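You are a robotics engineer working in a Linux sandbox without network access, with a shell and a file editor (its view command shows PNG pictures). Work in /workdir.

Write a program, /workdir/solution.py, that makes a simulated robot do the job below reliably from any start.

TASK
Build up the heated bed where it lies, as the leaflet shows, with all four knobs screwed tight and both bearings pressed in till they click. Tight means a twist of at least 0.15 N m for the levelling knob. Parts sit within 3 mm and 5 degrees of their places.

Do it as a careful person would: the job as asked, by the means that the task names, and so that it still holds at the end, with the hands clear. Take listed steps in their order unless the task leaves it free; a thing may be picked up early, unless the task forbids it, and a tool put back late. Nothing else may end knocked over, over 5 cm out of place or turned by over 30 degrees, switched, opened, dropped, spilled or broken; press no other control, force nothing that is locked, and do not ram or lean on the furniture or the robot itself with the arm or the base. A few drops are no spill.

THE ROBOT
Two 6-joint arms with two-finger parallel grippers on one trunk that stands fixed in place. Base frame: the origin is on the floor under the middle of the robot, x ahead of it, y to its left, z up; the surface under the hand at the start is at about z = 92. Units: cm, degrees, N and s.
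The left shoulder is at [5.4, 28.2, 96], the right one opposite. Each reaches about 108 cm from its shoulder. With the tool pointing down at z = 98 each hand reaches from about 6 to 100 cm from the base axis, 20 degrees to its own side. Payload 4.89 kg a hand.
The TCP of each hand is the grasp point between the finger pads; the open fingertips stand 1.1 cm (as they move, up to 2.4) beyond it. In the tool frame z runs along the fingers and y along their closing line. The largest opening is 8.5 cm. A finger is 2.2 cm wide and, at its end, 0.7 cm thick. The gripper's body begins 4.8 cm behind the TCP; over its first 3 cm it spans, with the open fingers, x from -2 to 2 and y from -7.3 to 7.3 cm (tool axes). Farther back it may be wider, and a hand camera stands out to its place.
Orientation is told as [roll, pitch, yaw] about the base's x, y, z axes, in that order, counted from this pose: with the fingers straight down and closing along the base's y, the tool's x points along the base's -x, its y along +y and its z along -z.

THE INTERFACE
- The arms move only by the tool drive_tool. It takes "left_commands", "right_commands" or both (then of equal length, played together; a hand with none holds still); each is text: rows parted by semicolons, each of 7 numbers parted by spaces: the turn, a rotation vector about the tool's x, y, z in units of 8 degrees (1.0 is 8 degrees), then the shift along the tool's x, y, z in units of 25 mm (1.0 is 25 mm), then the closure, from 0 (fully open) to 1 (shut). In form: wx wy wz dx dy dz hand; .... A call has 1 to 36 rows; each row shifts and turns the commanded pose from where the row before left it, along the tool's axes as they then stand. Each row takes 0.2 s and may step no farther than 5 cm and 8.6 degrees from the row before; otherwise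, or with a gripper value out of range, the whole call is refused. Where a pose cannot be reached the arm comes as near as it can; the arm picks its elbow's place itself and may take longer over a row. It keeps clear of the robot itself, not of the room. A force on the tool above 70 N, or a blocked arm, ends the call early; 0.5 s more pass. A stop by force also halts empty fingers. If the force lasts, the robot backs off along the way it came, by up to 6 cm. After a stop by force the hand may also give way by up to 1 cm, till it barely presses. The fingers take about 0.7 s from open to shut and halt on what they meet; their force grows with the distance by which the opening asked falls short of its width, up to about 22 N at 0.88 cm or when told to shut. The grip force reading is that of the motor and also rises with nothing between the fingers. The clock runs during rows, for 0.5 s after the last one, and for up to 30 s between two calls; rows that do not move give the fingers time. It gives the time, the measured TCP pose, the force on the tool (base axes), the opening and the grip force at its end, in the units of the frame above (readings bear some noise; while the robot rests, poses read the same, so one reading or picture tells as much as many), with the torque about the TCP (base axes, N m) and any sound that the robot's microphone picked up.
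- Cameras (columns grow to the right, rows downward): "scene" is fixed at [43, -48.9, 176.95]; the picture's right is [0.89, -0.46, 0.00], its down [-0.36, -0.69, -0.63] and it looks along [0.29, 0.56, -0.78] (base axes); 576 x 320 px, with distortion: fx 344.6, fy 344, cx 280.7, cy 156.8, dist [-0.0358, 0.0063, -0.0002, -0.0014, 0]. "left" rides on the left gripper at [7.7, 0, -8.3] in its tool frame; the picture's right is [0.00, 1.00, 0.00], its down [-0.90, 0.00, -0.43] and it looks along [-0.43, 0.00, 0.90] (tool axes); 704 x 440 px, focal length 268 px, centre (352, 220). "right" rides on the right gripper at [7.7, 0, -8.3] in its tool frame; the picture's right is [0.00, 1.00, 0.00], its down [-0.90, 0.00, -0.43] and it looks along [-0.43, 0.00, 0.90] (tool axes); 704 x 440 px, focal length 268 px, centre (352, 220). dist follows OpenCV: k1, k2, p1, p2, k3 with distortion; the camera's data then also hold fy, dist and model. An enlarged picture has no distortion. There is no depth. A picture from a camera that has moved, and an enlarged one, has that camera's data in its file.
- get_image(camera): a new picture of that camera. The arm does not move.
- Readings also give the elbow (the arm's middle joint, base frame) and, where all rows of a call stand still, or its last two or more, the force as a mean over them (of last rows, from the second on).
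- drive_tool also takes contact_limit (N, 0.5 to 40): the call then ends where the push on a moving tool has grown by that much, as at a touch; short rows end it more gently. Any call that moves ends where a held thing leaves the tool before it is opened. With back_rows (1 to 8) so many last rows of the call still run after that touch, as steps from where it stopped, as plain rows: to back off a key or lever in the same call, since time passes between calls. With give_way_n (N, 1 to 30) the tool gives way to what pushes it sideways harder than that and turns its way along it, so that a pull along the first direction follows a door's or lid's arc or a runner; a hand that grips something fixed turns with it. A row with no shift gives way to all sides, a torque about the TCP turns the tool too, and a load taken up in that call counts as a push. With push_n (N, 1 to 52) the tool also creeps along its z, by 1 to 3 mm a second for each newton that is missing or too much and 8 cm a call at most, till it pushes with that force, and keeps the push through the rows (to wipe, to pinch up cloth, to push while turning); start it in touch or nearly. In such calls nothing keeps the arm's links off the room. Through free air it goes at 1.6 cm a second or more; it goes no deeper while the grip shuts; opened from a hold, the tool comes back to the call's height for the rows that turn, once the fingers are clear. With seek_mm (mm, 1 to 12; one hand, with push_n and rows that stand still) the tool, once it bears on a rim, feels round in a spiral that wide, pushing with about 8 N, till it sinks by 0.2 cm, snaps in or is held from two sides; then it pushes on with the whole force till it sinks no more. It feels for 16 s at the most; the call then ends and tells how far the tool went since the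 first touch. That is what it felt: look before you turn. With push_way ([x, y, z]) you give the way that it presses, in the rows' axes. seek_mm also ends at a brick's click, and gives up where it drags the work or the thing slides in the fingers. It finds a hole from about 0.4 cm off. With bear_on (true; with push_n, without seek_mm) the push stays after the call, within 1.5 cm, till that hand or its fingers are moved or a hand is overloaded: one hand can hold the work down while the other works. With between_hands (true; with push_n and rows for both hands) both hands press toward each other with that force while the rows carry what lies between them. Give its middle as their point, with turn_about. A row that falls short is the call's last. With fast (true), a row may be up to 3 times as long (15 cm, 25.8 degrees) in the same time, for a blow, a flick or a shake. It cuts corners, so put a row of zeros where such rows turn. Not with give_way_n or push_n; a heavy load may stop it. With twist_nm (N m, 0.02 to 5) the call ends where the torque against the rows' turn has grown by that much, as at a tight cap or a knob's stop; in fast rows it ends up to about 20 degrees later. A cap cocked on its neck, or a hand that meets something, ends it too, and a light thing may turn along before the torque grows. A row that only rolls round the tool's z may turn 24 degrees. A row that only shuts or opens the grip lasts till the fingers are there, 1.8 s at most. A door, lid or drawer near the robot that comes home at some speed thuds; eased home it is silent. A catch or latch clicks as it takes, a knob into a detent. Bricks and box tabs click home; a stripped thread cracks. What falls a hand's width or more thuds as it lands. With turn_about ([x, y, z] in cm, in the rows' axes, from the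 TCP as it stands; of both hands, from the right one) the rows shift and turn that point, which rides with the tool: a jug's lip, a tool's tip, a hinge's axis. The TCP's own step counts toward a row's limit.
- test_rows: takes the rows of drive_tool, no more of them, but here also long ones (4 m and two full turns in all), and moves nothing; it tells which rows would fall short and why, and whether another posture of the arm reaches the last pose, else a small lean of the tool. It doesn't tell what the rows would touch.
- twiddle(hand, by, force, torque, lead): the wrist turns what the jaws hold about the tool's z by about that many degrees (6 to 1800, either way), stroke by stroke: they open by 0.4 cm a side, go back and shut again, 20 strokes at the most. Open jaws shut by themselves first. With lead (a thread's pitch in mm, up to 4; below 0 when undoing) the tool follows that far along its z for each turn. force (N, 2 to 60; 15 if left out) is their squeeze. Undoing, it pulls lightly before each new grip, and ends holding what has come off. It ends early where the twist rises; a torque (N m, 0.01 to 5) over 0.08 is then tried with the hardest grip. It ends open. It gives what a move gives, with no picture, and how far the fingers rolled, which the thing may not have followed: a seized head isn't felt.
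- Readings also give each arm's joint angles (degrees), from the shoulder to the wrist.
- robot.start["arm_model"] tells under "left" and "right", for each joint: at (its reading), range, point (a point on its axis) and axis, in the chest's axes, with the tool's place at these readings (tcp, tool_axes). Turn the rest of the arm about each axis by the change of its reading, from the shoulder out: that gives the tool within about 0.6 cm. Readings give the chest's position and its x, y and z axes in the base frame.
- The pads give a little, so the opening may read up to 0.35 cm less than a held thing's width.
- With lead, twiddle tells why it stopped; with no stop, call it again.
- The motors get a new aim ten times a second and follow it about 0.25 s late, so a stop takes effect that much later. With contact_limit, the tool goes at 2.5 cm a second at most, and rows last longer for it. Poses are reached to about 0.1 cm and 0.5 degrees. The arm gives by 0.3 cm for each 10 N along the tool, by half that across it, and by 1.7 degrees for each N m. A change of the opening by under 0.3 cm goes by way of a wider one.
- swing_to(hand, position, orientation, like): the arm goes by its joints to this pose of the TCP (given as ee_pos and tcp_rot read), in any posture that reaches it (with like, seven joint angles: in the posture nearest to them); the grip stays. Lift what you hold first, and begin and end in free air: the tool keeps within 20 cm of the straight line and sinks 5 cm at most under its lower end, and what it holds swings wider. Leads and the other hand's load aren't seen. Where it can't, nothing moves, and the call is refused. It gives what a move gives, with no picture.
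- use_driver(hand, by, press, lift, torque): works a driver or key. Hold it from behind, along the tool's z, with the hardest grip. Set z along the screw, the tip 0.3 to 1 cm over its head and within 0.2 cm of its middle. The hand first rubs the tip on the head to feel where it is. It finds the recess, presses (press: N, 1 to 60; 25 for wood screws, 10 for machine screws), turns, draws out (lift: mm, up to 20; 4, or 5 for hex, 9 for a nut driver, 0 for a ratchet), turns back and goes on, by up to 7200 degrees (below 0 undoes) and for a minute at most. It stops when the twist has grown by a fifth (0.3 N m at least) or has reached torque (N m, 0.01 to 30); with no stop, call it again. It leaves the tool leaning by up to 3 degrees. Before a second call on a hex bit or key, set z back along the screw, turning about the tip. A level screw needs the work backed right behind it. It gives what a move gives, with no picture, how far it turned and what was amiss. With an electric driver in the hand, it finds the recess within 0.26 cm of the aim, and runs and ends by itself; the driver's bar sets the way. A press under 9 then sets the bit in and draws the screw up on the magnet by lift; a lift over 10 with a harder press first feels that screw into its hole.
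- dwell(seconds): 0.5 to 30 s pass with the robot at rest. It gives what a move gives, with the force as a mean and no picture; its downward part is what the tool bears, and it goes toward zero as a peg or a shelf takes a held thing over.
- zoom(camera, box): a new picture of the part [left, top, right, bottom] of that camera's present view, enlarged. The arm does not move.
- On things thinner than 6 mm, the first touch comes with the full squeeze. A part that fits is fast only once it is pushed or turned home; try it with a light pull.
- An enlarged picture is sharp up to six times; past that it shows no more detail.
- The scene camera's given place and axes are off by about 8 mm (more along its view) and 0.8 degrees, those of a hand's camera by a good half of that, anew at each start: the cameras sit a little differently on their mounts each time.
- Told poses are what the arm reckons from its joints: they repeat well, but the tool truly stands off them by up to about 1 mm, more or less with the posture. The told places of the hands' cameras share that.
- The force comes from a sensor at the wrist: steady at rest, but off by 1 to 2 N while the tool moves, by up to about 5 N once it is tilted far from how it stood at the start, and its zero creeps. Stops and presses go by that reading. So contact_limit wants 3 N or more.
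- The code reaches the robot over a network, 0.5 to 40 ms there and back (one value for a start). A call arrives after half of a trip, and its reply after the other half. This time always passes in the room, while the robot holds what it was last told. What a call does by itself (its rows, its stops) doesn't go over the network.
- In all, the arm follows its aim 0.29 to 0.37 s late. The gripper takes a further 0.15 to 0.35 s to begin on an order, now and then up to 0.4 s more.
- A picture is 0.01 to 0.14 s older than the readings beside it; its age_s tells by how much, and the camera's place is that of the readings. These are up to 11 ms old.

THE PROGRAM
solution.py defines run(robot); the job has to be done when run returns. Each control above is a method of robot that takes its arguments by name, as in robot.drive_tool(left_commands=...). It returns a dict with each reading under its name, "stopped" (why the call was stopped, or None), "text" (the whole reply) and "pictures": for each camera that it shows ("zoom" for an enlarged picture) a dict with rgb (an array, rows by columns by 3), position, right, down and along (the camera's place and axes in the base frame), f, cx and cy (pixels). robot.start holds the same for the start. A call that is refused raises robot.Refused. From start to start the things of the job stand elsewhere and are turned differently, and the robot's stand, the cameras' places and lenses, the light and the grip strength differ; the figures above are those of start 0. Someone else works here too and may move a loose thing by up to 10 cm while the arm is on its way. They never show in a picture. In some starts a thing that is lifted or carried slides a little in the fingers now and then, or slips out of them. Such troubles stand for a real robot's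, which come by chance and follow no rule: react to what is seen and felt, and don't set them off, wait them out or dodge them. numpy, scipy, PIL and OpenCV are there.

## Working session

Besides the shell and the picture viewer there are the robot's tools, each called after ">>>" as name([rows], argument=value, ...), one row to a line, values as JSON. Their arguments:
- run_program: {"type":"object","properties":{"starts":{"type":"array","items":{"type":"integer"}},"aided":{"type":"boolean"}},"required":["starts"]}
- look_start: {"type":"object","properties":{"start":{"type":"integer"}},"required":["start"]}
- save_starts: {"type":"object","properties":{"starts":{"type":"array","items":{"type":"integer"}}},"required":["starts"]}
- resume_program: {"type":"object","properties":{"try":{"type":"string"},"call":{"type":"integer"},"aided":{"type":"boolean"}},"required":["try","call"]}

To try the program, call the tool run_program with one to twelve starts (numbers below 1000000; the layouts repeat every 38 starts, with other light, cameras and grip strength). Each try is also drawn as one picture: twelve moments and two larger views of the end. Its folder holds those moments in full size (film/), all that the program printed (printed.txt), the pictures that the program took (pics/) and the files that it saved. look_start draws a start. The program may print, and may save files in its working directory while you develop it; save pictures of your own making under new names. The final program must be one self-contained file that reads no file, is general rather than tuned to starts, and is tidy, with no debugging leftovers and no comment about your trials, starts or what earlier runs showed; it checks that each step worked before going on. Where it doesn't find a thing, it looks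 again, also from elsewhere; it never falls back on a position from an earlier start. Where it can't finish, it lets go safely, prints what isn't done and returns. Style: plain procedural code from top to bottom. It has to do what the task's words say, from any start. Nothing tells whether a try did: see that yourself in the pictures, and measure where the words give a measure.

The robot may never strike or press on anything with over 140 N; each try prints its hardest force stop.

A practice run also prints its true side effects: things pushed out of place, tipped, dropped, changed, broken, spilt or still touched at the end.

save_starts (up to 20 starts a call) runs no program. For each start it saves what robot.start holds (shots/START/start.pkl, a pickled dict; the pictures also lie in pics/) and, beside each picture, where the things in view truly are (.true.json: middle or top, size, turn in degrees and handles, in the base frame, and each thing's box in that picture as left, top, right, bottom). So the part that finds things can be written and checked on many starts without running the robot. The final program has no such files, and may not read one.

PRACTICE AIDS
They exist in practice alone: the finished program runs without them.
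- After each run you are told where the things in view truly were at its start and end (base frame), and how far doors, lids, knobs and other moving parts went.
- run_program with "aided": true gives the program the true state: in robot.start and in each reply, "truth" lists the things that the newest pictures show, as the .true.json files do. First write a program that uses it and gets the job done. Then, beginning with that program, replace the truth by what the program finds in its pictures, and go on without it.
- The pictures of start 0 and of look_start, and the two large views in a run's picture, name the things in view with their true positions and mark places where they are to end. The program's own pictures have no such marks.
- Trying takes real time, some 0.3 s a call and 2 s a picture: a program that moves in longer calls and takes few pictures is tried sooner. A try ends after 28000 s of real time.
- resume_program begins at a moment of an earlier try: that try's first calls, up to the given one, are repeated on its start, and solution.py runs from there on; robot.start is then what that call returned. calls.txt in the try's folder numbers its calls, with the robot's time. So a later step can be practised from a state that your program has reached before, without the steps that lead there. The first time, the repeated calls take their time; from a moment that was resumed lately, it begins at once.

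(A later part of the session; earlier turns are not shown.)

```bash
mkdir -p /workdir/dev; cd /workdir; cat > dev/base.py <<'E'
import numpy as np, cv2, pickle
from scipy.spatial.transform import Rotation as Rot
R0=np.diag([-1.,1.,-1.])
S={}
def rpy2R(r): return Rot.from_euler('xyz',r,degrees=True).as_matrix()@R0
def R2rpy(R): return Rot.from_matrix(R@R0.T).as_euler('xyz',degrees=True)
def init(robot):
    S['robot']=robot; S['last']=robot.start; S['grip']={'left':0.,'right':0.}
    S['cmd']={h:pose(h) for h in ('left','right')}
def pose(h):
    r=S['last']; return np.array(r[h+'_ee_pos'],float), rpy2R(r[h+'_tcp_rot'])
def rows_to(p0,R0_,p1,R1,g,step=4.5,ang=8.0):
    rv=Rot.from_matrix(R0_.T@R1).as_rotvec()
    n=int(max(1,np.ceil(np.linalg.norm(p1-p0)/step),np.ceil(np.degrees(np.linalg.norm(rv))/ang)))
    out=[];R=R0_
    for i in range(n):
        d=R.T@((p1-p0)/n)/2.5
        out.append(list(np.degrees(rv/n)/8)+list(d)+[g])
        R=R@Rot.from_rotvec(rv/n).as_matrix()
    return out
def txt(rows): return '; '.join(' '.join(f'{v:.5f}' for v in r) for r in rows)
def drive(h,rows,**kw):
    r=S['robot'].drive_tool(**{h+'_commands':txt(rows)},**kw); S['last']=r; return r
def move(h,p,R=None,g=None,step=4.5,**kw):
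    p0,Rc=pose(h)
    if R is None: R=Rc
    if g is not None: S['grip'][h]=g
    rows=rows_to(p0,Rc,np.array(p,float),R,S['grip'][h],step)
    for i in range(0,len(rows),36):
        r=drive(h,rows[i:i+36],**kw)
        if r['stopped']: print('stopped',r['stopped']); break
    return r
def show(r,h): print({k:v for k,v in r.items() if k.startswith(h) or k in('t','stopped')})
E
cat dev/base.py > solution.py; cat >> solution.py <<'E'
def run(robot):
    init(robot)
    r=move('left',[45,35,125])
    print(r['text']); print(r.keys(), r.get('pictures',{}).keys())
    r=move('right',[78,8,118],rpy2R([0,-25,0]))
    show(r,'right')
    r=robot.get_image(camera='right'); print(r['text'])
    for box in ([150,100,550,440],[200,150,400,275],[350,150,550,275],[200,250,400,375],[350,250,550,375]):
        r=robot.zoom(camera='right',box=box); print(r['text']); print({k:(v if k!='rgb' else v.shape) for k,v in r['pictures']['zoom'].items()})
    r=move('right',[80,10,104],rpy2R([0,0,0]))
    show(r,'right')
    r=robot.get_image(camera='right')
    r=robot.zoom(camera='right',box=[200,100,500,400])
    r=move('right',[60,-20,120],rpy2R([0,0,0]))
    r=move('left',[82,30,104],rpy2R([0,0,0]))
    r=robot.get_image(camera='left')
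    r=robot.zoom(camera='left',box=[200,100,500,400])
    r=move('left',[80,41,100],rpy2R([0,0,0]))
    r=robot.get_image(camera='left')
    r=robot.zoom(camera='left',box=[200,100,500,400])
    r=move('left',[69,42,100],rpy2R([0,0,0]))
    r=robot.get_image(camera='left')
    r=robot.zoom(camera='left',box=[270,170,430,330])
E
```

```text
(no output)
```

>>> run_program(starts=[0], aided=true)

```text
start 0: the program ran to its end; ended at 13 s after 21 calls; force stops 0; side effects: none; picture: runs/004_start0/film.png
truly, at the start (base frame, cm): cable bracket middle [68.0, 42.3, 93.7], turned 107.0 degrees; short spacer middle [87.4, -21.7, 93.6], turned 119.0 degrees; long spacer middle [82.2, -2.2, 93.8], turned -17.0 degrees; long spacer middle [78.2, -5.9, 93.8], turned -29.0 degrees; long spacer middle [102.2, -22.0, 92.9], turned -150.0 degrees; carriage plate middle [82.3, 29.0, 93.9], turned -86.0 degrees; levelling knob middle [66.7, 9.7, 93.6], turned -54.0 degrees; levelling knob middle [70.4, -29.1, 92.7], turned 60.0 degrees; levelling knob middle [67.3, -6.6, 93.6], turned -53.0 degrees; levelling knob middle [66.0, 1.8, 93.6], turned -140.0 degrees; linear bearing middle [77.2, 41.0, 93.6], turned -90.0 degrees; linear bearing middle [84.2, 41.0, 93.6], turned -90.0 degrees
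truly, at the end (base frame, cm): cable bracket middle [68.0, 42.3, 93.7], turned 107.0 degrees; short spacer middle [87.4, -21.7, 93.6], turned 119.0 degrees; long spacer middle [82.2, -2.2, 93.8], turned -17.0 degrees; long spacer middle [78.2, -5.9, 93.8], turned -29.0 degrees; long spacer middle [102.2, -22.0, 92.9], turned -150.0 degrees; carriage plate middle [82.3, 29.0, 93.9], turned -86.0 degrees; levelling knob middle [66.7, 9.7, 93.6], turned -54.0 degrees; levelling knob middle [70.4, -29.1, 92.7], turned 60.0 degrees; levelling knob middle [67.3, -6.6, 93.6], turned -53.0 degrees; levelling knob middle [66.0, 1.8, 93.6], turned -140.0 degrees; linear bearing middle [77.2, 41.0, 93.6], turned -90.0 degrees; linear bearing middle [84.2, 41.0, 93.6], turned -90.0 degrees; heated bed middle [79.3, 10.0, 94.5], turned -90.0 degrees; bed kit board middle [79.3, 10.0, 92.6], turned -90.0 degrees
tures']) dict_keys([])
{'stopped': None, 't': 4.0, 'right_ee_pos': [77.96, 7.95, 118.04], 'right_tcp_rot': [0.0, -24.7, -0.2], 'right_wrist_force': [0.1, -0.3, 0.0], 'right_wrist_torque': [0.04, 0.02, 0.03], 'right_opening': 8.52, 'right_gripper_force': 0.1, 'right_joint angles': [29.2, 48.7, 0.0, 23.2, 93.6, 101.8, 27.2], 'right_elbow': [33.49, -25.8, 124.11], "right joints allow a turn about the tool's z of": [140.0, -200.0]}
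taken
1.29 times; it has an f, cx and cy of its own
{'position': array([ 67.54,   8.02, 122.39]), 'right': array([0.0051, 1.    , 0.001 ]), 'down': array([ 0.6418, -0.004 ,  0.7668]), 'along': array([ 0.7668, -0.0032, -0.6418]), 'f': 347.4, 'cx': 354.6, 'cy': 155.3, 'age_s': 0.017, 'rgb': (440, 704, 3)}
3.52 times; it has an f, cx and cy of its own
{'position': array([ 67.56,   8.03, 122.37]), 'right': array([5.e-03, 1.e+00, 9.e-04]), 'down': array([ 0.6418, -0.0039,  0.7668]), 'along': array([ 0.7668, -0.0032, -0.6418]), 'f': 944.8, 'cx': 535.0, 'cy': 246.4, 'age_s': 0.037, 'rgb': (440, 704, 3)}
3.52 times; it has an f, cx and cy of its own
{'position': array([ 67.55,   8.01, 122.35]), 'right': array([4.8e-03, 1.0e+00, 9.0e-04]), 'down': array([ 0.6419, -0.0038,  0.7668]), 'along': array([ 0.7667, -0.0031, -0.6419]), 'f': 944.8, 'cx': 7.0, 'cy': 246.4, 'age_s': 0.034, 'rgb': (440, 704, 3)}
3.52 times; it has an f, cx and cy of its own
{'position': array([ 67.56,   8.02, 122.34]), 'right': array([4.8e-03, 1.0e+00, 9.0e-04]), 'down': array([ 0.6419, -0.0037,  0.7668]), 'along': array([ 0.7668, -0.0031, -0.6419]), 'f': 944.8, 'cx': 535.0, 'cy': -105.6, 'age_s': 0.021, 'rgb': (440, 704, 3)}
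3.52 times; it has an f, cx and cy of its own
{'position': array([ 67.56,   8.02, 122.33]), 'right': array([4.8e-03, 1.0e+00, 8.0e-04]), 'down': array([ 0.6418, -0.0037,  0.7668]), 'along': array([ 0.7668, -0.0031, -0.6418]), 'f': 944.8, 'cx': 7.0, 'cy': -105.6, 'age_s': 0.041, 'rgb': (440, 704, 3)}
{'stopped': None, 't': 5.2, 'right_ee_pos': [78.78, 8.76, 112.15], 'right_tcp_rot': [0.4, -15.3, 0.2], 'right_wrist_force': [0.6, 0.4, -0.5], 'right_wrist_torque': [-0.04, 0.08, -0.01], 'right_opening': 8.52, 'right_gripper_force': 0.1, 'right_joint angles': [28.1, 60.2, 0.0, 5.8, 79.7, 96.8, 27.0], 'right_elbow': [38.2, -24.0, 117.1], 'right hand out of reach, approached as far as the arm can': 'row 2 (row 2: joint 3 at its end (1 is at the shoulder); short by 1.2 cm and 2.0 degrees)', "right joints allow a turn about the tool's z of": [140.0, -200.0]}
```

```bash
cd /workdir; ls runs/004_start0 runs/004_start0/*/; cat runs/004_start0/printed.txt | cut -c1-700 | head -40; cat runs/004_start0/calls.txt
```

```text
runs/004_start0:
calls.txt
film
film.png
pics
printed.txt
solution.py

runs/004_start0/film/:
00_0s.png
01_0s.png
02_5s.png
03_5s.png
04_5s.png
05_5s.png
06_10s.png
07_10s.png
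08_10s.png
09_10s.png
10_13s.png
11_13s.png

runs/004_start0/pics/:
000_left.json
000_left.png
000_right.json
000_right.png
000_scene.json
000_scene.png
003_right.json
003_right.png
004_zoom.json
004_zoom.png
005_zoom.json
005_zoom.png
006_zoom.json
006_zoom.png
007_zoom.json
007_zoom.png
008_zoom.json
008_zoom.png
011_right.json
011_right.png
012_zoom.json
012_zoom.png
016_left.json
016_left.png
017_zoom.json
017_zoom.png
019_left.json
019_left.png
020_zoom.json
020_zoom.png
022_left.json
022_left.png
023_zoom.json
023_zoom.png
t: 1.4
left_ee_pos: [44.98, 35.0, 124.97]
left_tcp_rot: [-0.1, -0.1, 0.0]
left_wrist_force: [-0.1, 0.0, 0.4]
left_wrist_torque: [0.02, -0.05, -0.01]
left_opening: 8.52
left_gripper_force: 0.1
left_joint angles: [-9.6, -13.8, 0.0, 86.1, 72.4, 89.9, -9.7]
left_elbow: [-3.9, 39.59, 137.29]
right_ee_pos: [38.24, -6.39, 120.99]
right_tcp_rot: [0.0, 0.0, 0.0]
right_wrist_force: [-0.1, 0.0, 0.5]
right_wrist_torque: [0.0, -0.02, 0.01]
right_opening: 8.52
right_gripper_force: 0.0
right_joint angles: [31.6, -3.4, 0.0, 83.4, 80.1, 90.0, 31.6]
right_elbow: [3.51, -42.69, 138.4]
left joints allow a turn about the tool's z of: [160.0, -180.0]
chest position: [-0.01, 0.01, 95.98]
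chest axes: [[1.0, 0.0001, 0.0], [-0.0001, 1.0, 0.0], [0.0, 0.0, 1.0]]
dict_keys(['stopped', 'text', 't', 'left_ee_pos', 'left_tcp_rot', 'left_wrist_force', 'left_wrist_torque', 'left_opening', 'left_gripper_force', 'left_joint angles', 'left_elbow', 'right_ee_pos', 'right_tcp_rot', 'right_wrist_force', 'right_wrist_torque', 'right_opening', 'right_gripper_force', 'right_joint angles', 'right_elbow', "left joints allow a turn about the tool's z of", 'chest position', 'chest axes', 'truth', 'pictures']) dict_keys([])
{'stopped': None, 't': 4.0, 'right_ee_pos': [77.96, 7.95, 118.04], 'right_tcp_rot': [0.0, -24.7, -0.2], 'right_wrist_force': [0.1, -0.3, 0.0], 'right_wrist_torque': [0.04, 0.02, 0.03], 'right_opening': 8.52, 'right_gripper_force': 0.1, 'right_joint angles': [29.2, 48.7, 0.0, 23.2, 93.6, 101.8, 27.2], 'right_elbow': [33.49, -25.8, 124.11], "right joints allow a turn about the tool's z of": [140.0, -200.0]}
taken
1.29 times; it has an f, cx and cy of its own
{'position': array([ 67.54,   8.02, 122.39]), 'right': array([0.0051, 1.    , 0.001 ]), 'down': array([ 0.6418, -0.004 ,  0.7668]), 'along': array([ 0.7668, -0.0032, -0.6418]), 'f': 347.4, 'cx': 354.6, 'cy': 155.3, 'age_s': 0.017, 'rgb': (440, 704, 3)}
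3.52 times; it has an f, cx and cy of its own
{'position': array([ 67.56,   8.03, 122.37]), 'right': array([5.e-03, 1.e+00, 9.e-04]), 'down': array([ 0.6418, -0.0039,  0.7668]), 'along': array([ 0.7668, -0.0032, -0.6418]), 'f': 944.8, 'cx': 535.0, 'cy': 246.4, 'age_s': 0.037, 'rgb': (440, 704, 3)}
3.52 times; it has an f, cx and cy of its own
{'position': array([ 67.55,   8.01, 122.35]), 'right': array([4.8e-03, 1.0e+00, 9.0e-04]), 'down': array([ 0.6419, -0.0038,  0.7668]), 'along': array([ 0.7667, -0.0031, -0.6419]), 'f': 944.8, 'cx': 7.0, 'cy': 246.4, 'age_s': 0.034, 'rgb': (440, 704, 3)}
3.52 times; it has an f, cx and cy of its own
{'position': array([ 67.56,   8.02, 122.34]), 'right': array([4.8e-03, 1.0e+00, 9.0e-04]), 'down': array([ 0.6419, -0.0037,  0.7668]), 'along': array([ 0.7668, -0.0031, -0.6419]), 'f': 944.8, 'cx': 535.0, 'cy': -105.6, 'age_s': 0.021, 'rgb': (440, 704, 3)}
3.52 times; it has an f, cx and cy of its own
{'position': array([ 67.56,   8.02, 122.33]), 'right': array([4.8e-03, 1.0e+00, 8.0e-04]), 'down': array([ 0.6418, -0.0037,  0.7668]), 'along': array([ 0.7668, -0.0031, -0.6418]), 'f': 944.8, 'cx': 7.0, 'cy': -105.6, 'age_s': 0.041, 'rgb': (440, 704, 3)}
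{'stopped': None, 't': 5.2, 'right_ee_pos': [78.78, 8.76, 112.15], 'right_tcp_rot': [0.4, -15.3, 0.2], 'right_wrist_force': [0.6, 0.4, -0.5], 'right_wrist_torque': [-0.04, 0.08, -0.01], 'right_opening': 8.52, 'right_gripper_force': 0.1, 'right_joint angles': [28.1, 60.2, 0.0, 5.8, 79.7, 96.8, 27.0], 'right_elbow': [38.2, -24.0, 117.1], 'right hand out of reach, approached as far as the arm can': 'row 2 (row 2: joint 3 at its end (1 is at the shoulder); short by 1.2 cm and 2.0 degrees)', "right joints allow a turn about the tool's z of": [140.0, -200.0]}
1 1.4 s drive_tool
2 4.0 s drive_tool
3 4.1 s get_image
4 4.1 s zoom
5 4.1 s zoom
6 4.1 s zoom
7 4.2 s zoom
8 4.2 s zoom
9 5.2 s drive_tool
10 5.2 s get_image
11 5.2 s zoom
12 7.6 s drive_tool
13 10.4 s drive_tool
14 10.4 s get_image
15 10.4 s zoom
16 11.7 s drive_tool
17 11.7 s get_image
18 11.7 s zoom
19 13.0 s drive_tool
20 13.0 s get_image
21 13.0 s zoom
```

View /workdir/runs/004_start0/film.png

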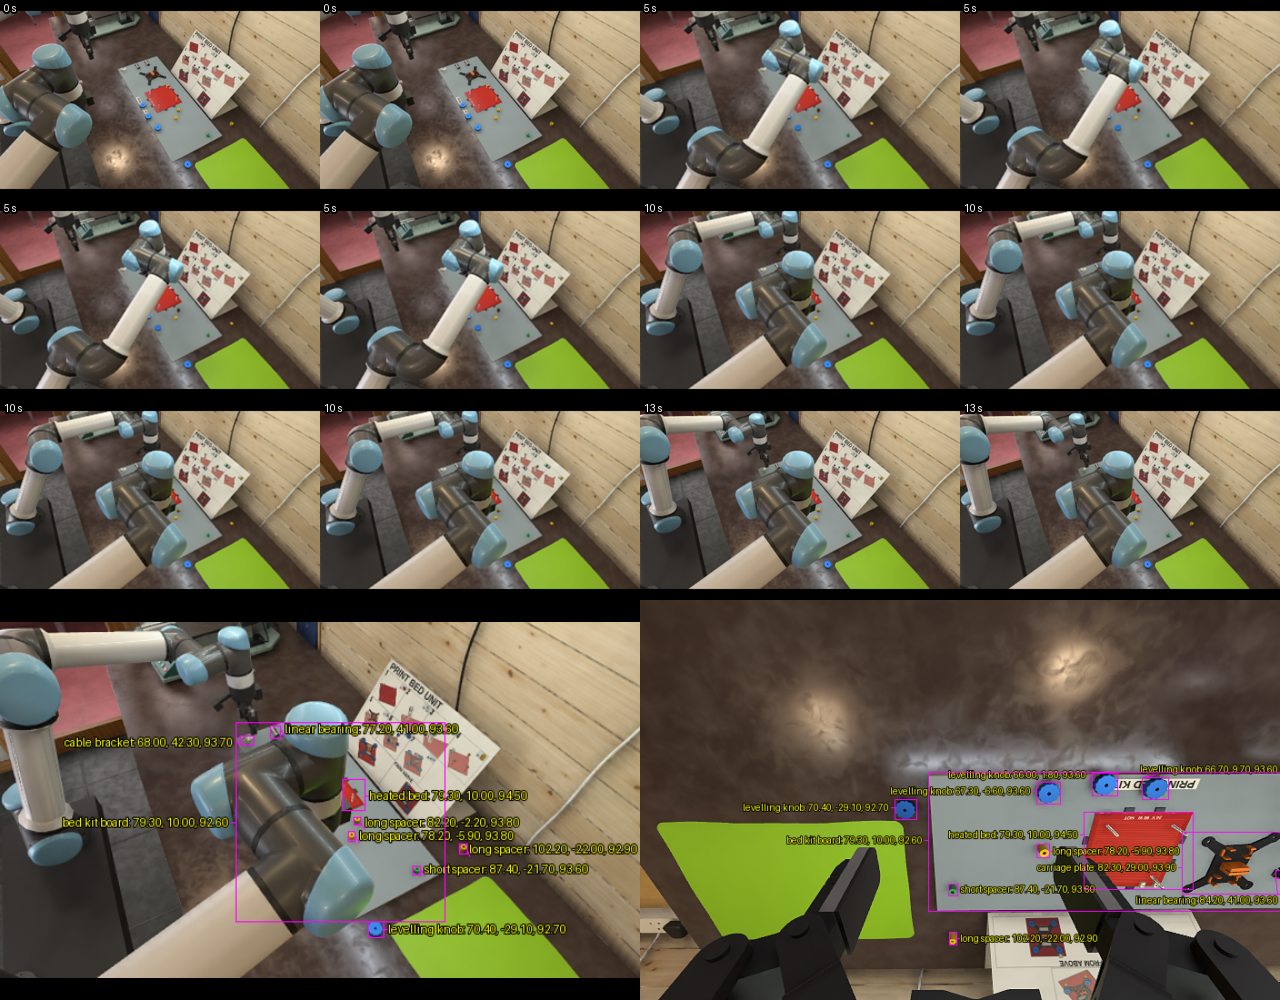

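```bash
cd /workdir; cat > dev/mont.py <<'E'
import sys
from PIL import Image
# mont.py out cols scale rot files...
out,cols,sc,rot=sys.argv[1],int(sys.argv[2]),float(sys.argv[3]),int(sys.argv[4])
ims=[Image.open(f).convert('RGB').rotate(rot,expand=True) for f in sys.argv[5:]]
w=int(max(i.width for i in ims)*sc);h=int(max(i.height for i in ims)*sc)
W=Image.new('RGB',(w*cols,h*((len(ims)+cols-1)//cols)))
for k,i in enumerate(ims): W.paste(i.resize((int(i.width*sc),int(i.height*sc)),Image.LANCZOS),((k%cols)*w,(k//cols)*h))
W.save(out)
E
P=runs/004_start0/pics; python3 dev/mont.py pics/a.png 2 1 180 $P/003_right.png $P/004_zoom.png $P/008_zoom.png $P/007_zoom.png $P/006_zoom.png $P/005_zoom.png;  python3 dev/mont.py pics/b.png 2 1 180 $P/012_zoom.png $P/016_left.png $P/017_zoom.png $P/020_zoom.png $P/022_left.png $P/023_zoom.png
```

```text
(no output)
```

View /workdir/pics/a.png

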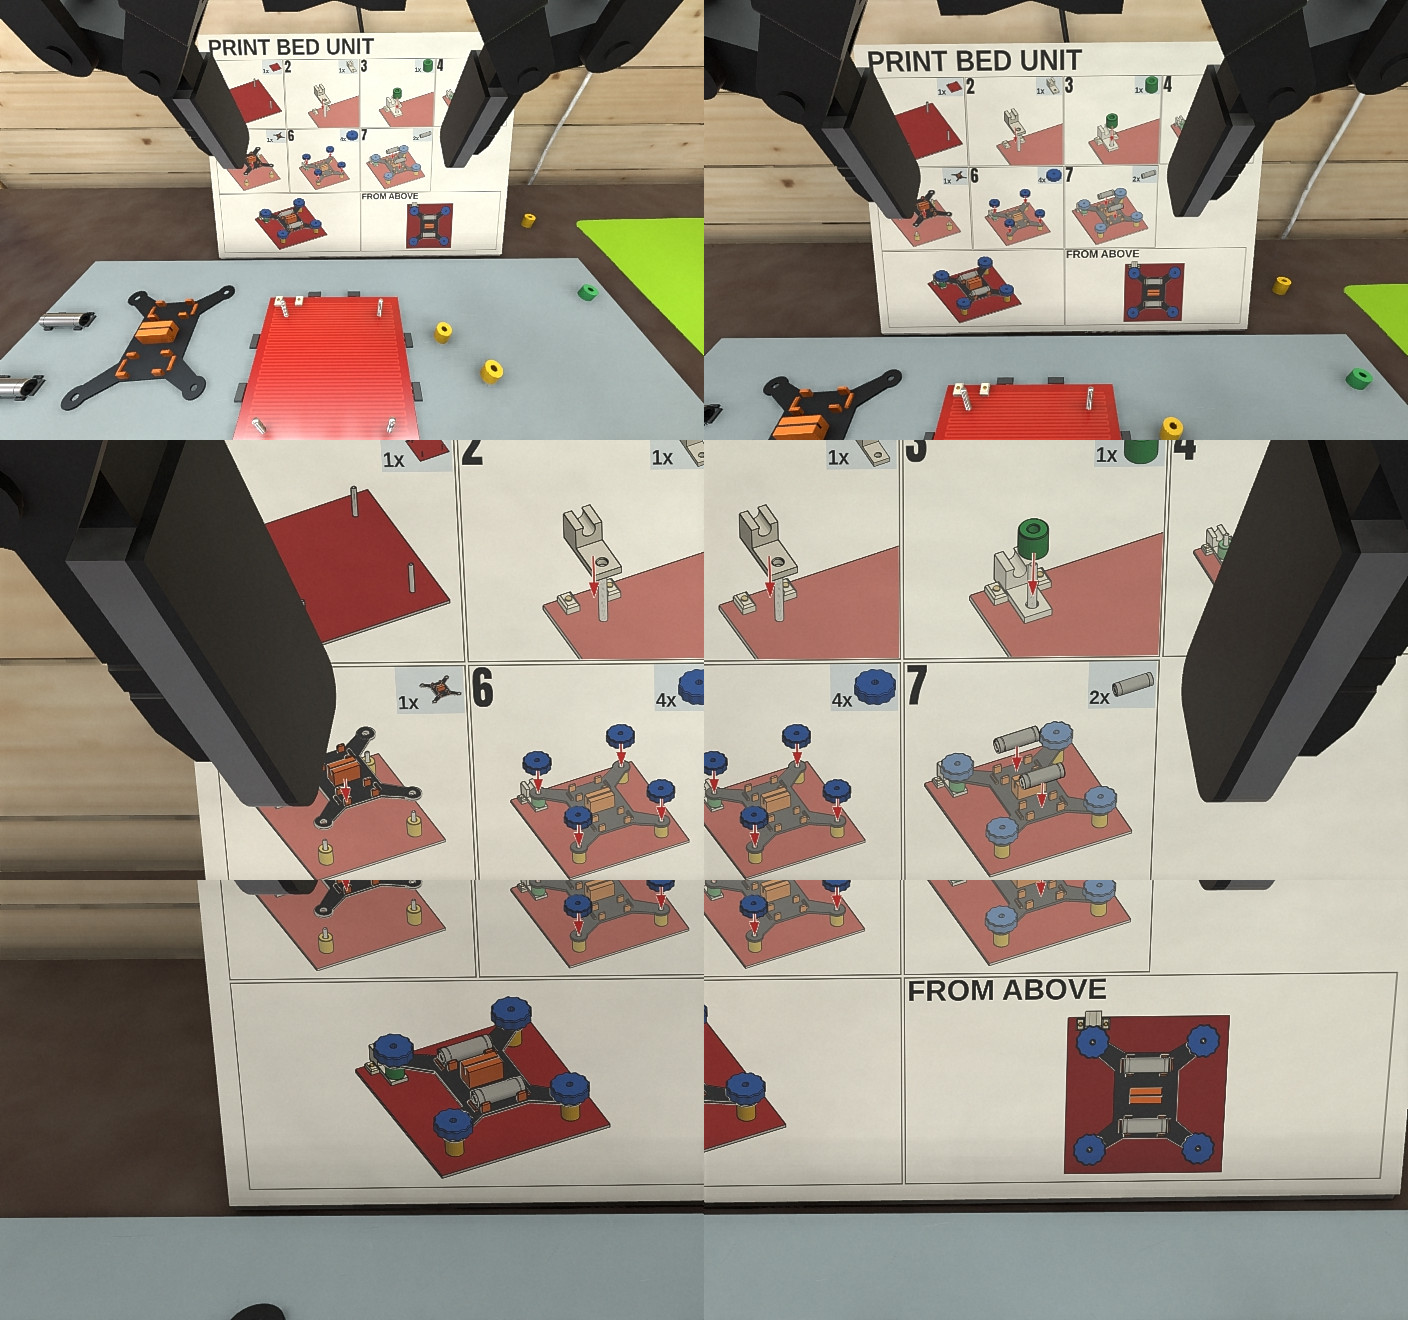

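View /workdir/pics/b.png

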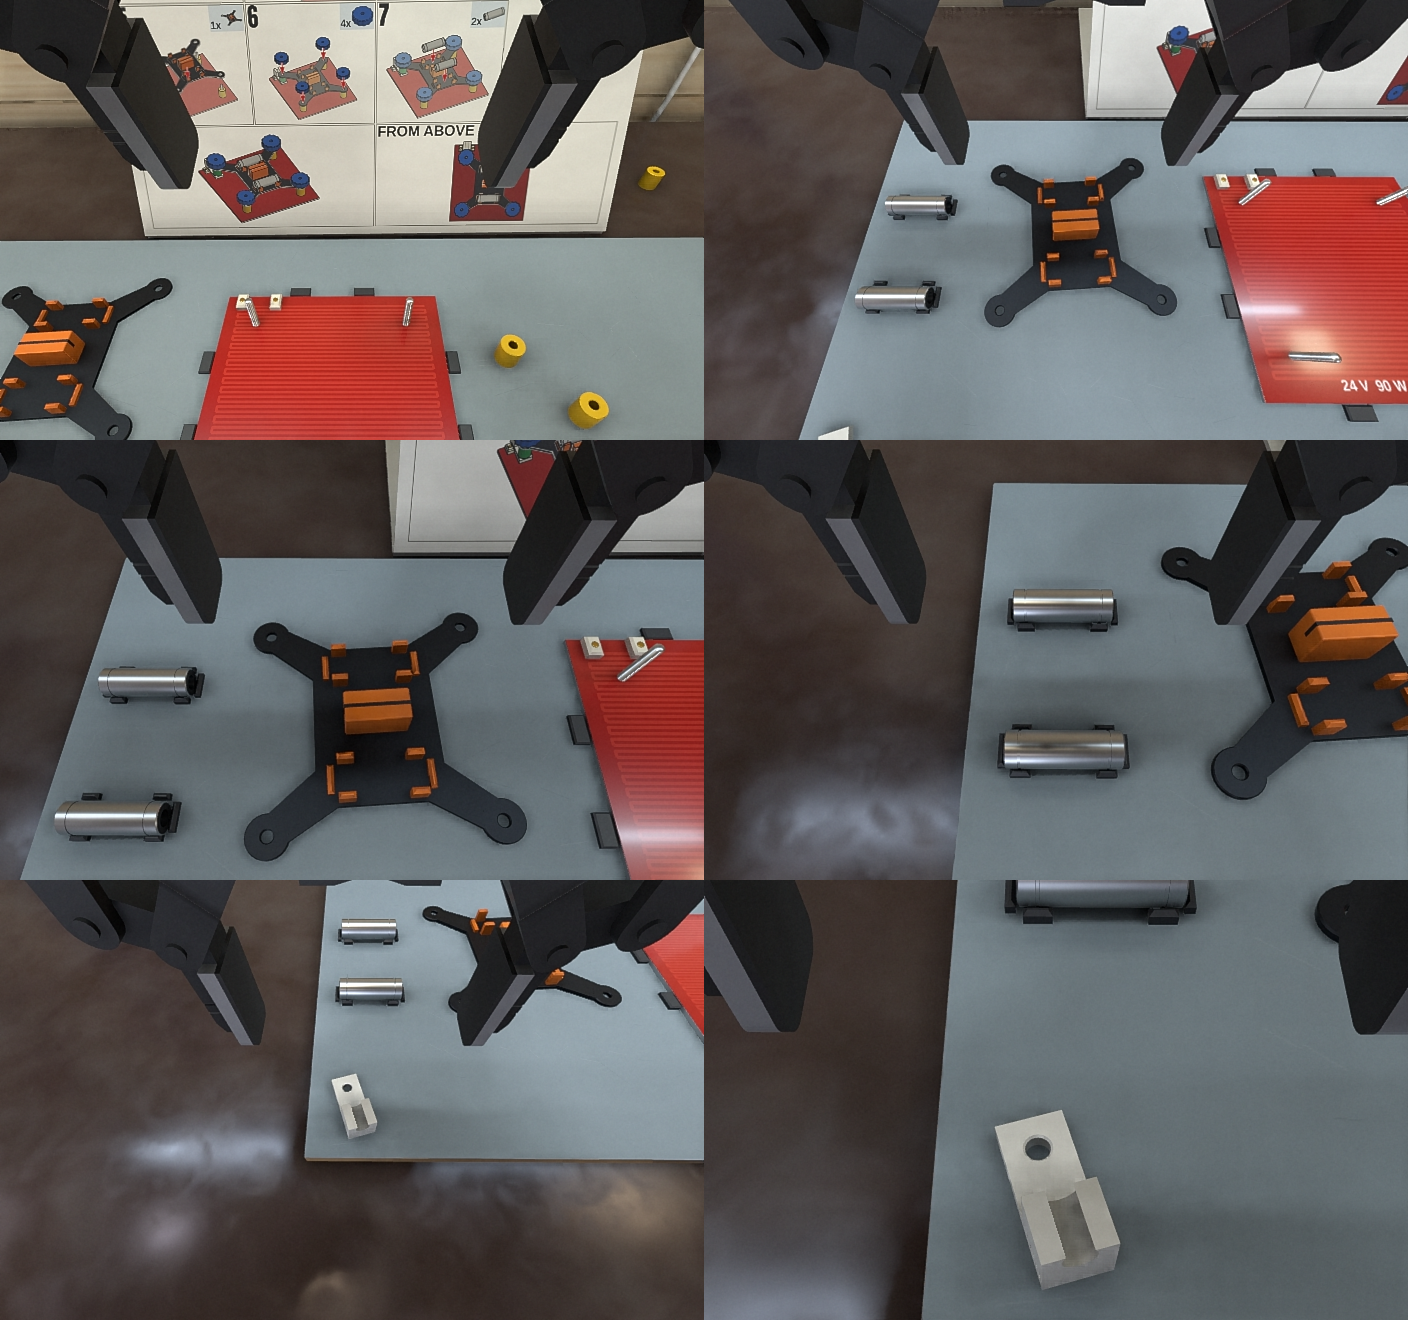

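```bash
cd /workdir; cat >> dev/base.py <<'E'
def Rty(yaw,tilt,roll=0):
    return Rot.from_euler('ZYX',[yaw,-tilt,roll],degrees=True).as_matrix()@R0
def proj(pic,P):
    d=np.atleast_2d(P)-pic['position']
    z=d@pic['along']
    return np.stack([pic['cx']+pic['f']*(d@pic['right'])/z,pic['cy']+pic['f']*(d@pic['down'])/z],1)
CAM=np.array([7.7,0,-8.3]); 
def shot(h,P,size,tag=''):
    p,R=pose(h); c=p+R@CAM
    pic=dict(position=c,right=R@[0,1,0],down=R@[-.903,0,-.4295],along=R@[-.4295,0,.903],f=S['robot'].start['pictures'][h]['f'],cx=352,cy=220)
    u,v=proj(pic,np.array(P,float))[0]; z=(np.array(P)-c)@pic['along']
    hh=min(220,max(440/12,size/2*pic['f']/z)); hw=hh*1.6
    u=np.clip(u,hw,704-hw); v=np.clip(v,hh,440-hh)
    r=S['robot'].zoom(camera=h,box=[int(u-hw),int(v-hh),int(u+hw),int(v+hh)])
    S.setdefault('log',[]).append(dict(tag=tag,hand=h,pic=r['pictures']['zoom'],p=p,R=R,joints=S['last'][h+'_joint angles'],truth=r.get('truth')))
    return r
def dump(): pickle.dump(S['log'],open('log.pkl','wb'))
def view(h,P,yaw,tilt,dist,off=0):
    R=Rty(yaw,tilt); a=np.radians(25.4+off)
    d=R@np.array([-np.sin(a),0,np.cos(a)])
    p=np.array(P,float)-dist*d-R@CAM
    r=move(h,p,R); r=drive(h,[[0]*6+[S['grip'][h]]]*2)
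    print(h,np.round(p,1),r[h+'_ee_pos'],r[h+'_tcp_rot'],[k for k in r if 'reach' in k])
E
cat dev/base.py > solution.py; cat >> solution.py <<'E'
def run(robot):
    init(robot)
    import time; t0=time.time()
    move('right',[45,-35,120])
    h='left'
    move(h,[65,25,112])
    B=[79.3,10,93.2]
    for yaw,tilt in ((0,0),(-60,0),(-110,-10),(0,25),(45,10)):
        view(h,B,yaw,tilt,24); shot(h,B,20,'bed'); shot(h,[84.6,15.3,94],5,'stud')
    move(h,[65,25,112])
    B=[82.3,29,93.5]
    for yaw,tilt in ((0,-25),(90,-10),(-90,-10),(0,25),(50,25)):
        view(h,B,yaw,tilt,21); shot(h,B,16,'plate'); shot(h,[79,29,93.5],6,'clip')
    B=[77.2,41,93.5]
    for yaw,tilt in ((0,-25),(0,25),(-90,25)):
        view(h,B,yaw,tilt,20); shot(h,B,5,'bearing')
    B=[68,42.3,93.7]
    for yaw,tilt in ((0,-25),(-70,25),(20,25),(120,25)):
        view(h,B,yaw,tilt,20); shot(h,B,5,'bracket')
    move(h,[50,35,120],Rty(0,0))
    h='right'
    move(h,[60,-20,112])
    B=[70.4,-29.1,92.7]
    for yaw,tilt in ((0,-25),(0,25),(0,40),(90,25)):
        view(h,B,yaw,tilt,20); shot(h,B,5,'knob')
    B=[78.2,-5.9,93.8]
    move(h,[65,-15,110])
    for yaw,tilt in ((30,-10),(30,25)):
        view(h,B,yaw,tilt,20); shot(h,B,5,'spacer')
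    dump(); print(time.time()-t0)
E
```

```text
(no output)
```

>>> run_program(starts=[0], aided=true)

```text
start 0: the program ran to its end; ended at 98 s after 85 calls; force stops 0; side effects: none; picture: runs/005_start0/film.png
truly, at the start (base frame, cm): cable bracket middle [68.0, 42.3, 93.7], turned 107.0 degrees; short spacer middle [87.4, -21.7, 93.6], turned 119.0 degrees; long spacer middle [82.2, -2.2, 93.8], turned -17.0 degrees; long spacer middle [78.2, -5.9, 93.8], turned -29.0 degrees; long spacer middle [102.2, -22.0, 92.9], turned -150.0 degrees; carriage plate middle [82.3, 29.0, 93.9], turned -86.0 degrees; levelling knob middle [66.7, 9.7, 93.6], turned -54.0 degrees; levelling knob middle [70.4, -29.1, 92.7], turned 60.0 degrees; levelling knob middle [67.3, -6.6, 93.6], turned -53.0 degrees; levelling knob middle [66.0, 1.8, 93.6], turned -140.0 degrees; linear bearing middle [77.2, 41.0, 93.6], turned -90.0 degrees; linear bearing middle [84.2, 41.0, 93.6], turned -90.0 degrees
truly, at the end (base frame, cm): cable bracket middle [68.0, 42.3, 93.7], turned 107.0 degrees; short spacer middle [87.4, -21.7, 93.6], turned 119.0 degrees; long spacer middle [82.2, -2.2, 93.8], turned -17.0 degrees; long spacer middle [78.2, -5.9, 93.8], turned -29.0 degrees; long spacer middle [102.2, -22.0, 92.9], turned -150.0 degrees; carriage plate middle [82.3, 29.0, 93.9], turned -86.0 degrees; levelling knob middle [66.7, 9.7, 93.6], turned -54.0 degrees; levelling knob middle [70.4, -29.1, 92.7], turned 60.0 degrees; levelling knob middle [67.3, -6.6, 93.6], turned -53.0 degrees; levelling knob middle [66.0, 1.8, 93.6], turned -140.0 degrees; linear bearing middle [77.2, 41.0, 93.6], turned -90.0 degrees; linear bearing middle [84.2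, 41.0, 93.6], turned -90.0 degrees; heated bed middle [79.3, 10.0, 94.5], turned -90.0 degrees; bed kit board middle [79.3, 10.0, 92.6], turned -90.0 degrees; print bed leaflet middle [104.4, 6.5, 105.3], turned -90.0 degrees
left [ 76.7  10.  106.6] [76.68, 10.04, 106.66] [0.0, 0.0, 0.0] []
left [ 78.   12.2 106.6] [78.05, 12.29, 106.59] [-0.1, -0.1, -60.1] []
left [ 79.4  10.2 106.8] [79.38, 10.18, 106.82] [-0.1, 10.3, -110.1] []
left [ 71.3  10.  104.2] [71.27, 9.99, 104.15] [-0.3, -25.3, 0.3] []
left [ 75.9   6.6 105.9] [75.8, 6.56, 105.96] [0.1, -9.9, 45.0] []
left [ 85.6  29.  103.7] [81.46, 28.22, 105.29] [2.6, 18.1, 9.5] []
left [ 82.3  29.6 104.2] [82.28, 29.58, 104.27] [0.0, 10.1, 89.8] []
left [ 82.3  28.4 104.2] [82.29, 28.4, 104.23] [-0.1, 10.0, -89.6] []
left [ 76.6  29.  102.6] [76.67, 29.02, 102.62] [-0.1, -25.0, -0.1] []
left [ 78.6  24.6 102.6] [78.58, 24.65, 102.6] [-0.4, -25.0, 50.4] []
left [ 80.5  41.  102.7] [80.62, 40.99, 102.76] [0.2, 25.0, 0.0] []
left [ 72.3  41.  102. ] [72.24, 41.01, 102.01] [-0.1, -24.8, 0.1] []
left [ 77.2  45.9 102. ] [77.22, 45.89, 102.0] [0.4, -24.8, -90.0] []
left [ 71.3  42.3 102.9] [71.37, 42.35, 102.91] [-0.1, 25.3, -0.3] []
left [ 66.3  46.9 102.2] [66.31, 46.88, 102.17] [0.1, -25.1, -70.2] []
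left [ 63.4  40.6 102.2] [63.37, 40.63, 102.11] [-0.2, -25.1, 19.8] []
left [ 70.5  38.  102.2] [70.5, 38.06, 102.23] [0.1, -25.1, 120.3] []
right [ 73.7 -29.1 101.9] [73.75, -29.13, 101.93] [0.1, 24.7, 0.1] []
right [ 65.5 -29.1 101.2] [65.54, -29.03, 101.2] [-0.1, -24.9, 0.1] []
right [ 63.4 -29.1  99.6] [63.4, -29.13, 99.6] [0.2, -39.7, 0.0] []
right [ 70.4 -34.  101.2] [70.33, -34.02, 101.27] [-0.3, -25.2, 89.8] []
right [ 78.9  -5.5 103.6] [78.86, -5.45, 103.51] [0.2, 9.8, 30.2] []
right [ 73.9  -8.4 102.3] [74.03, -8.32, 102.36] [-0.1, -24.6, 30.3] []
129.27067828178406
```

```bash
cd /workdir; ls runs; ls runs/*/ | tail -12
```

```text
002_start1
004_start0
005_start0
pics
printed.txt
solution.py

runs/005_start0/:
calls.txt
film
film.png
log.pkl
pics
printed.txt
solution.py
```

```bash
cd /workdir; cat > dev/mlog.py <<'E'
import sys,pickle,numpy as np,cv2
# mlog.py log out cols scale idx...
L=pickle.load(open(sys.argv[1],'rb')); cols=int(sys.argv[3]); sc=float(sys.argv[4])
idx=[]
for a in sys.argv[5:]:
    if a[0].isdigit():
        if '-' in a: x,y=a.split('-'); idx+=range(int(x),int(y)+1)
        else: idx.append(int(a))
    else: idx+=[i for i,l in enumerate(L) if l['tag'].startswith(a)]
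w,h=int(704*sc),int(440*sc)
W=np.zeros((h*((len(idx)+cols-1)//cols),w*cols,3),np.uint8)
for k,i in enumerate(idx):
    im=cv2.resize(np.ascontiguousarray(L[i]['pic']['rgb'][::-1,::-1,::-1]),(w,h),interpolation=cv2.INTER_AREA)
    cv2.putText(im,f"{i} {L[i]['tag']}",(3,14),0,.5,(0,255,255),1)
    W[k//cols*h:k//cols*h+h,k%cols*w:k%cols*w+w]=im
cv2.imwrite(sys.argv[2],W)
E
python3 dev/mlog.py runs/005_start0/log.pkl pics/a.png 2 1 0 1 4 5 6 7;python3 dev/mlog.py runs/005_start0/log.pkl pics/b.png 2 1 12 13 16 17 18 19;python3 dev/mlog.py runs/005_start0/log.pkl pics/c.png 3 .75 20-32
```

```text
(no output)
```

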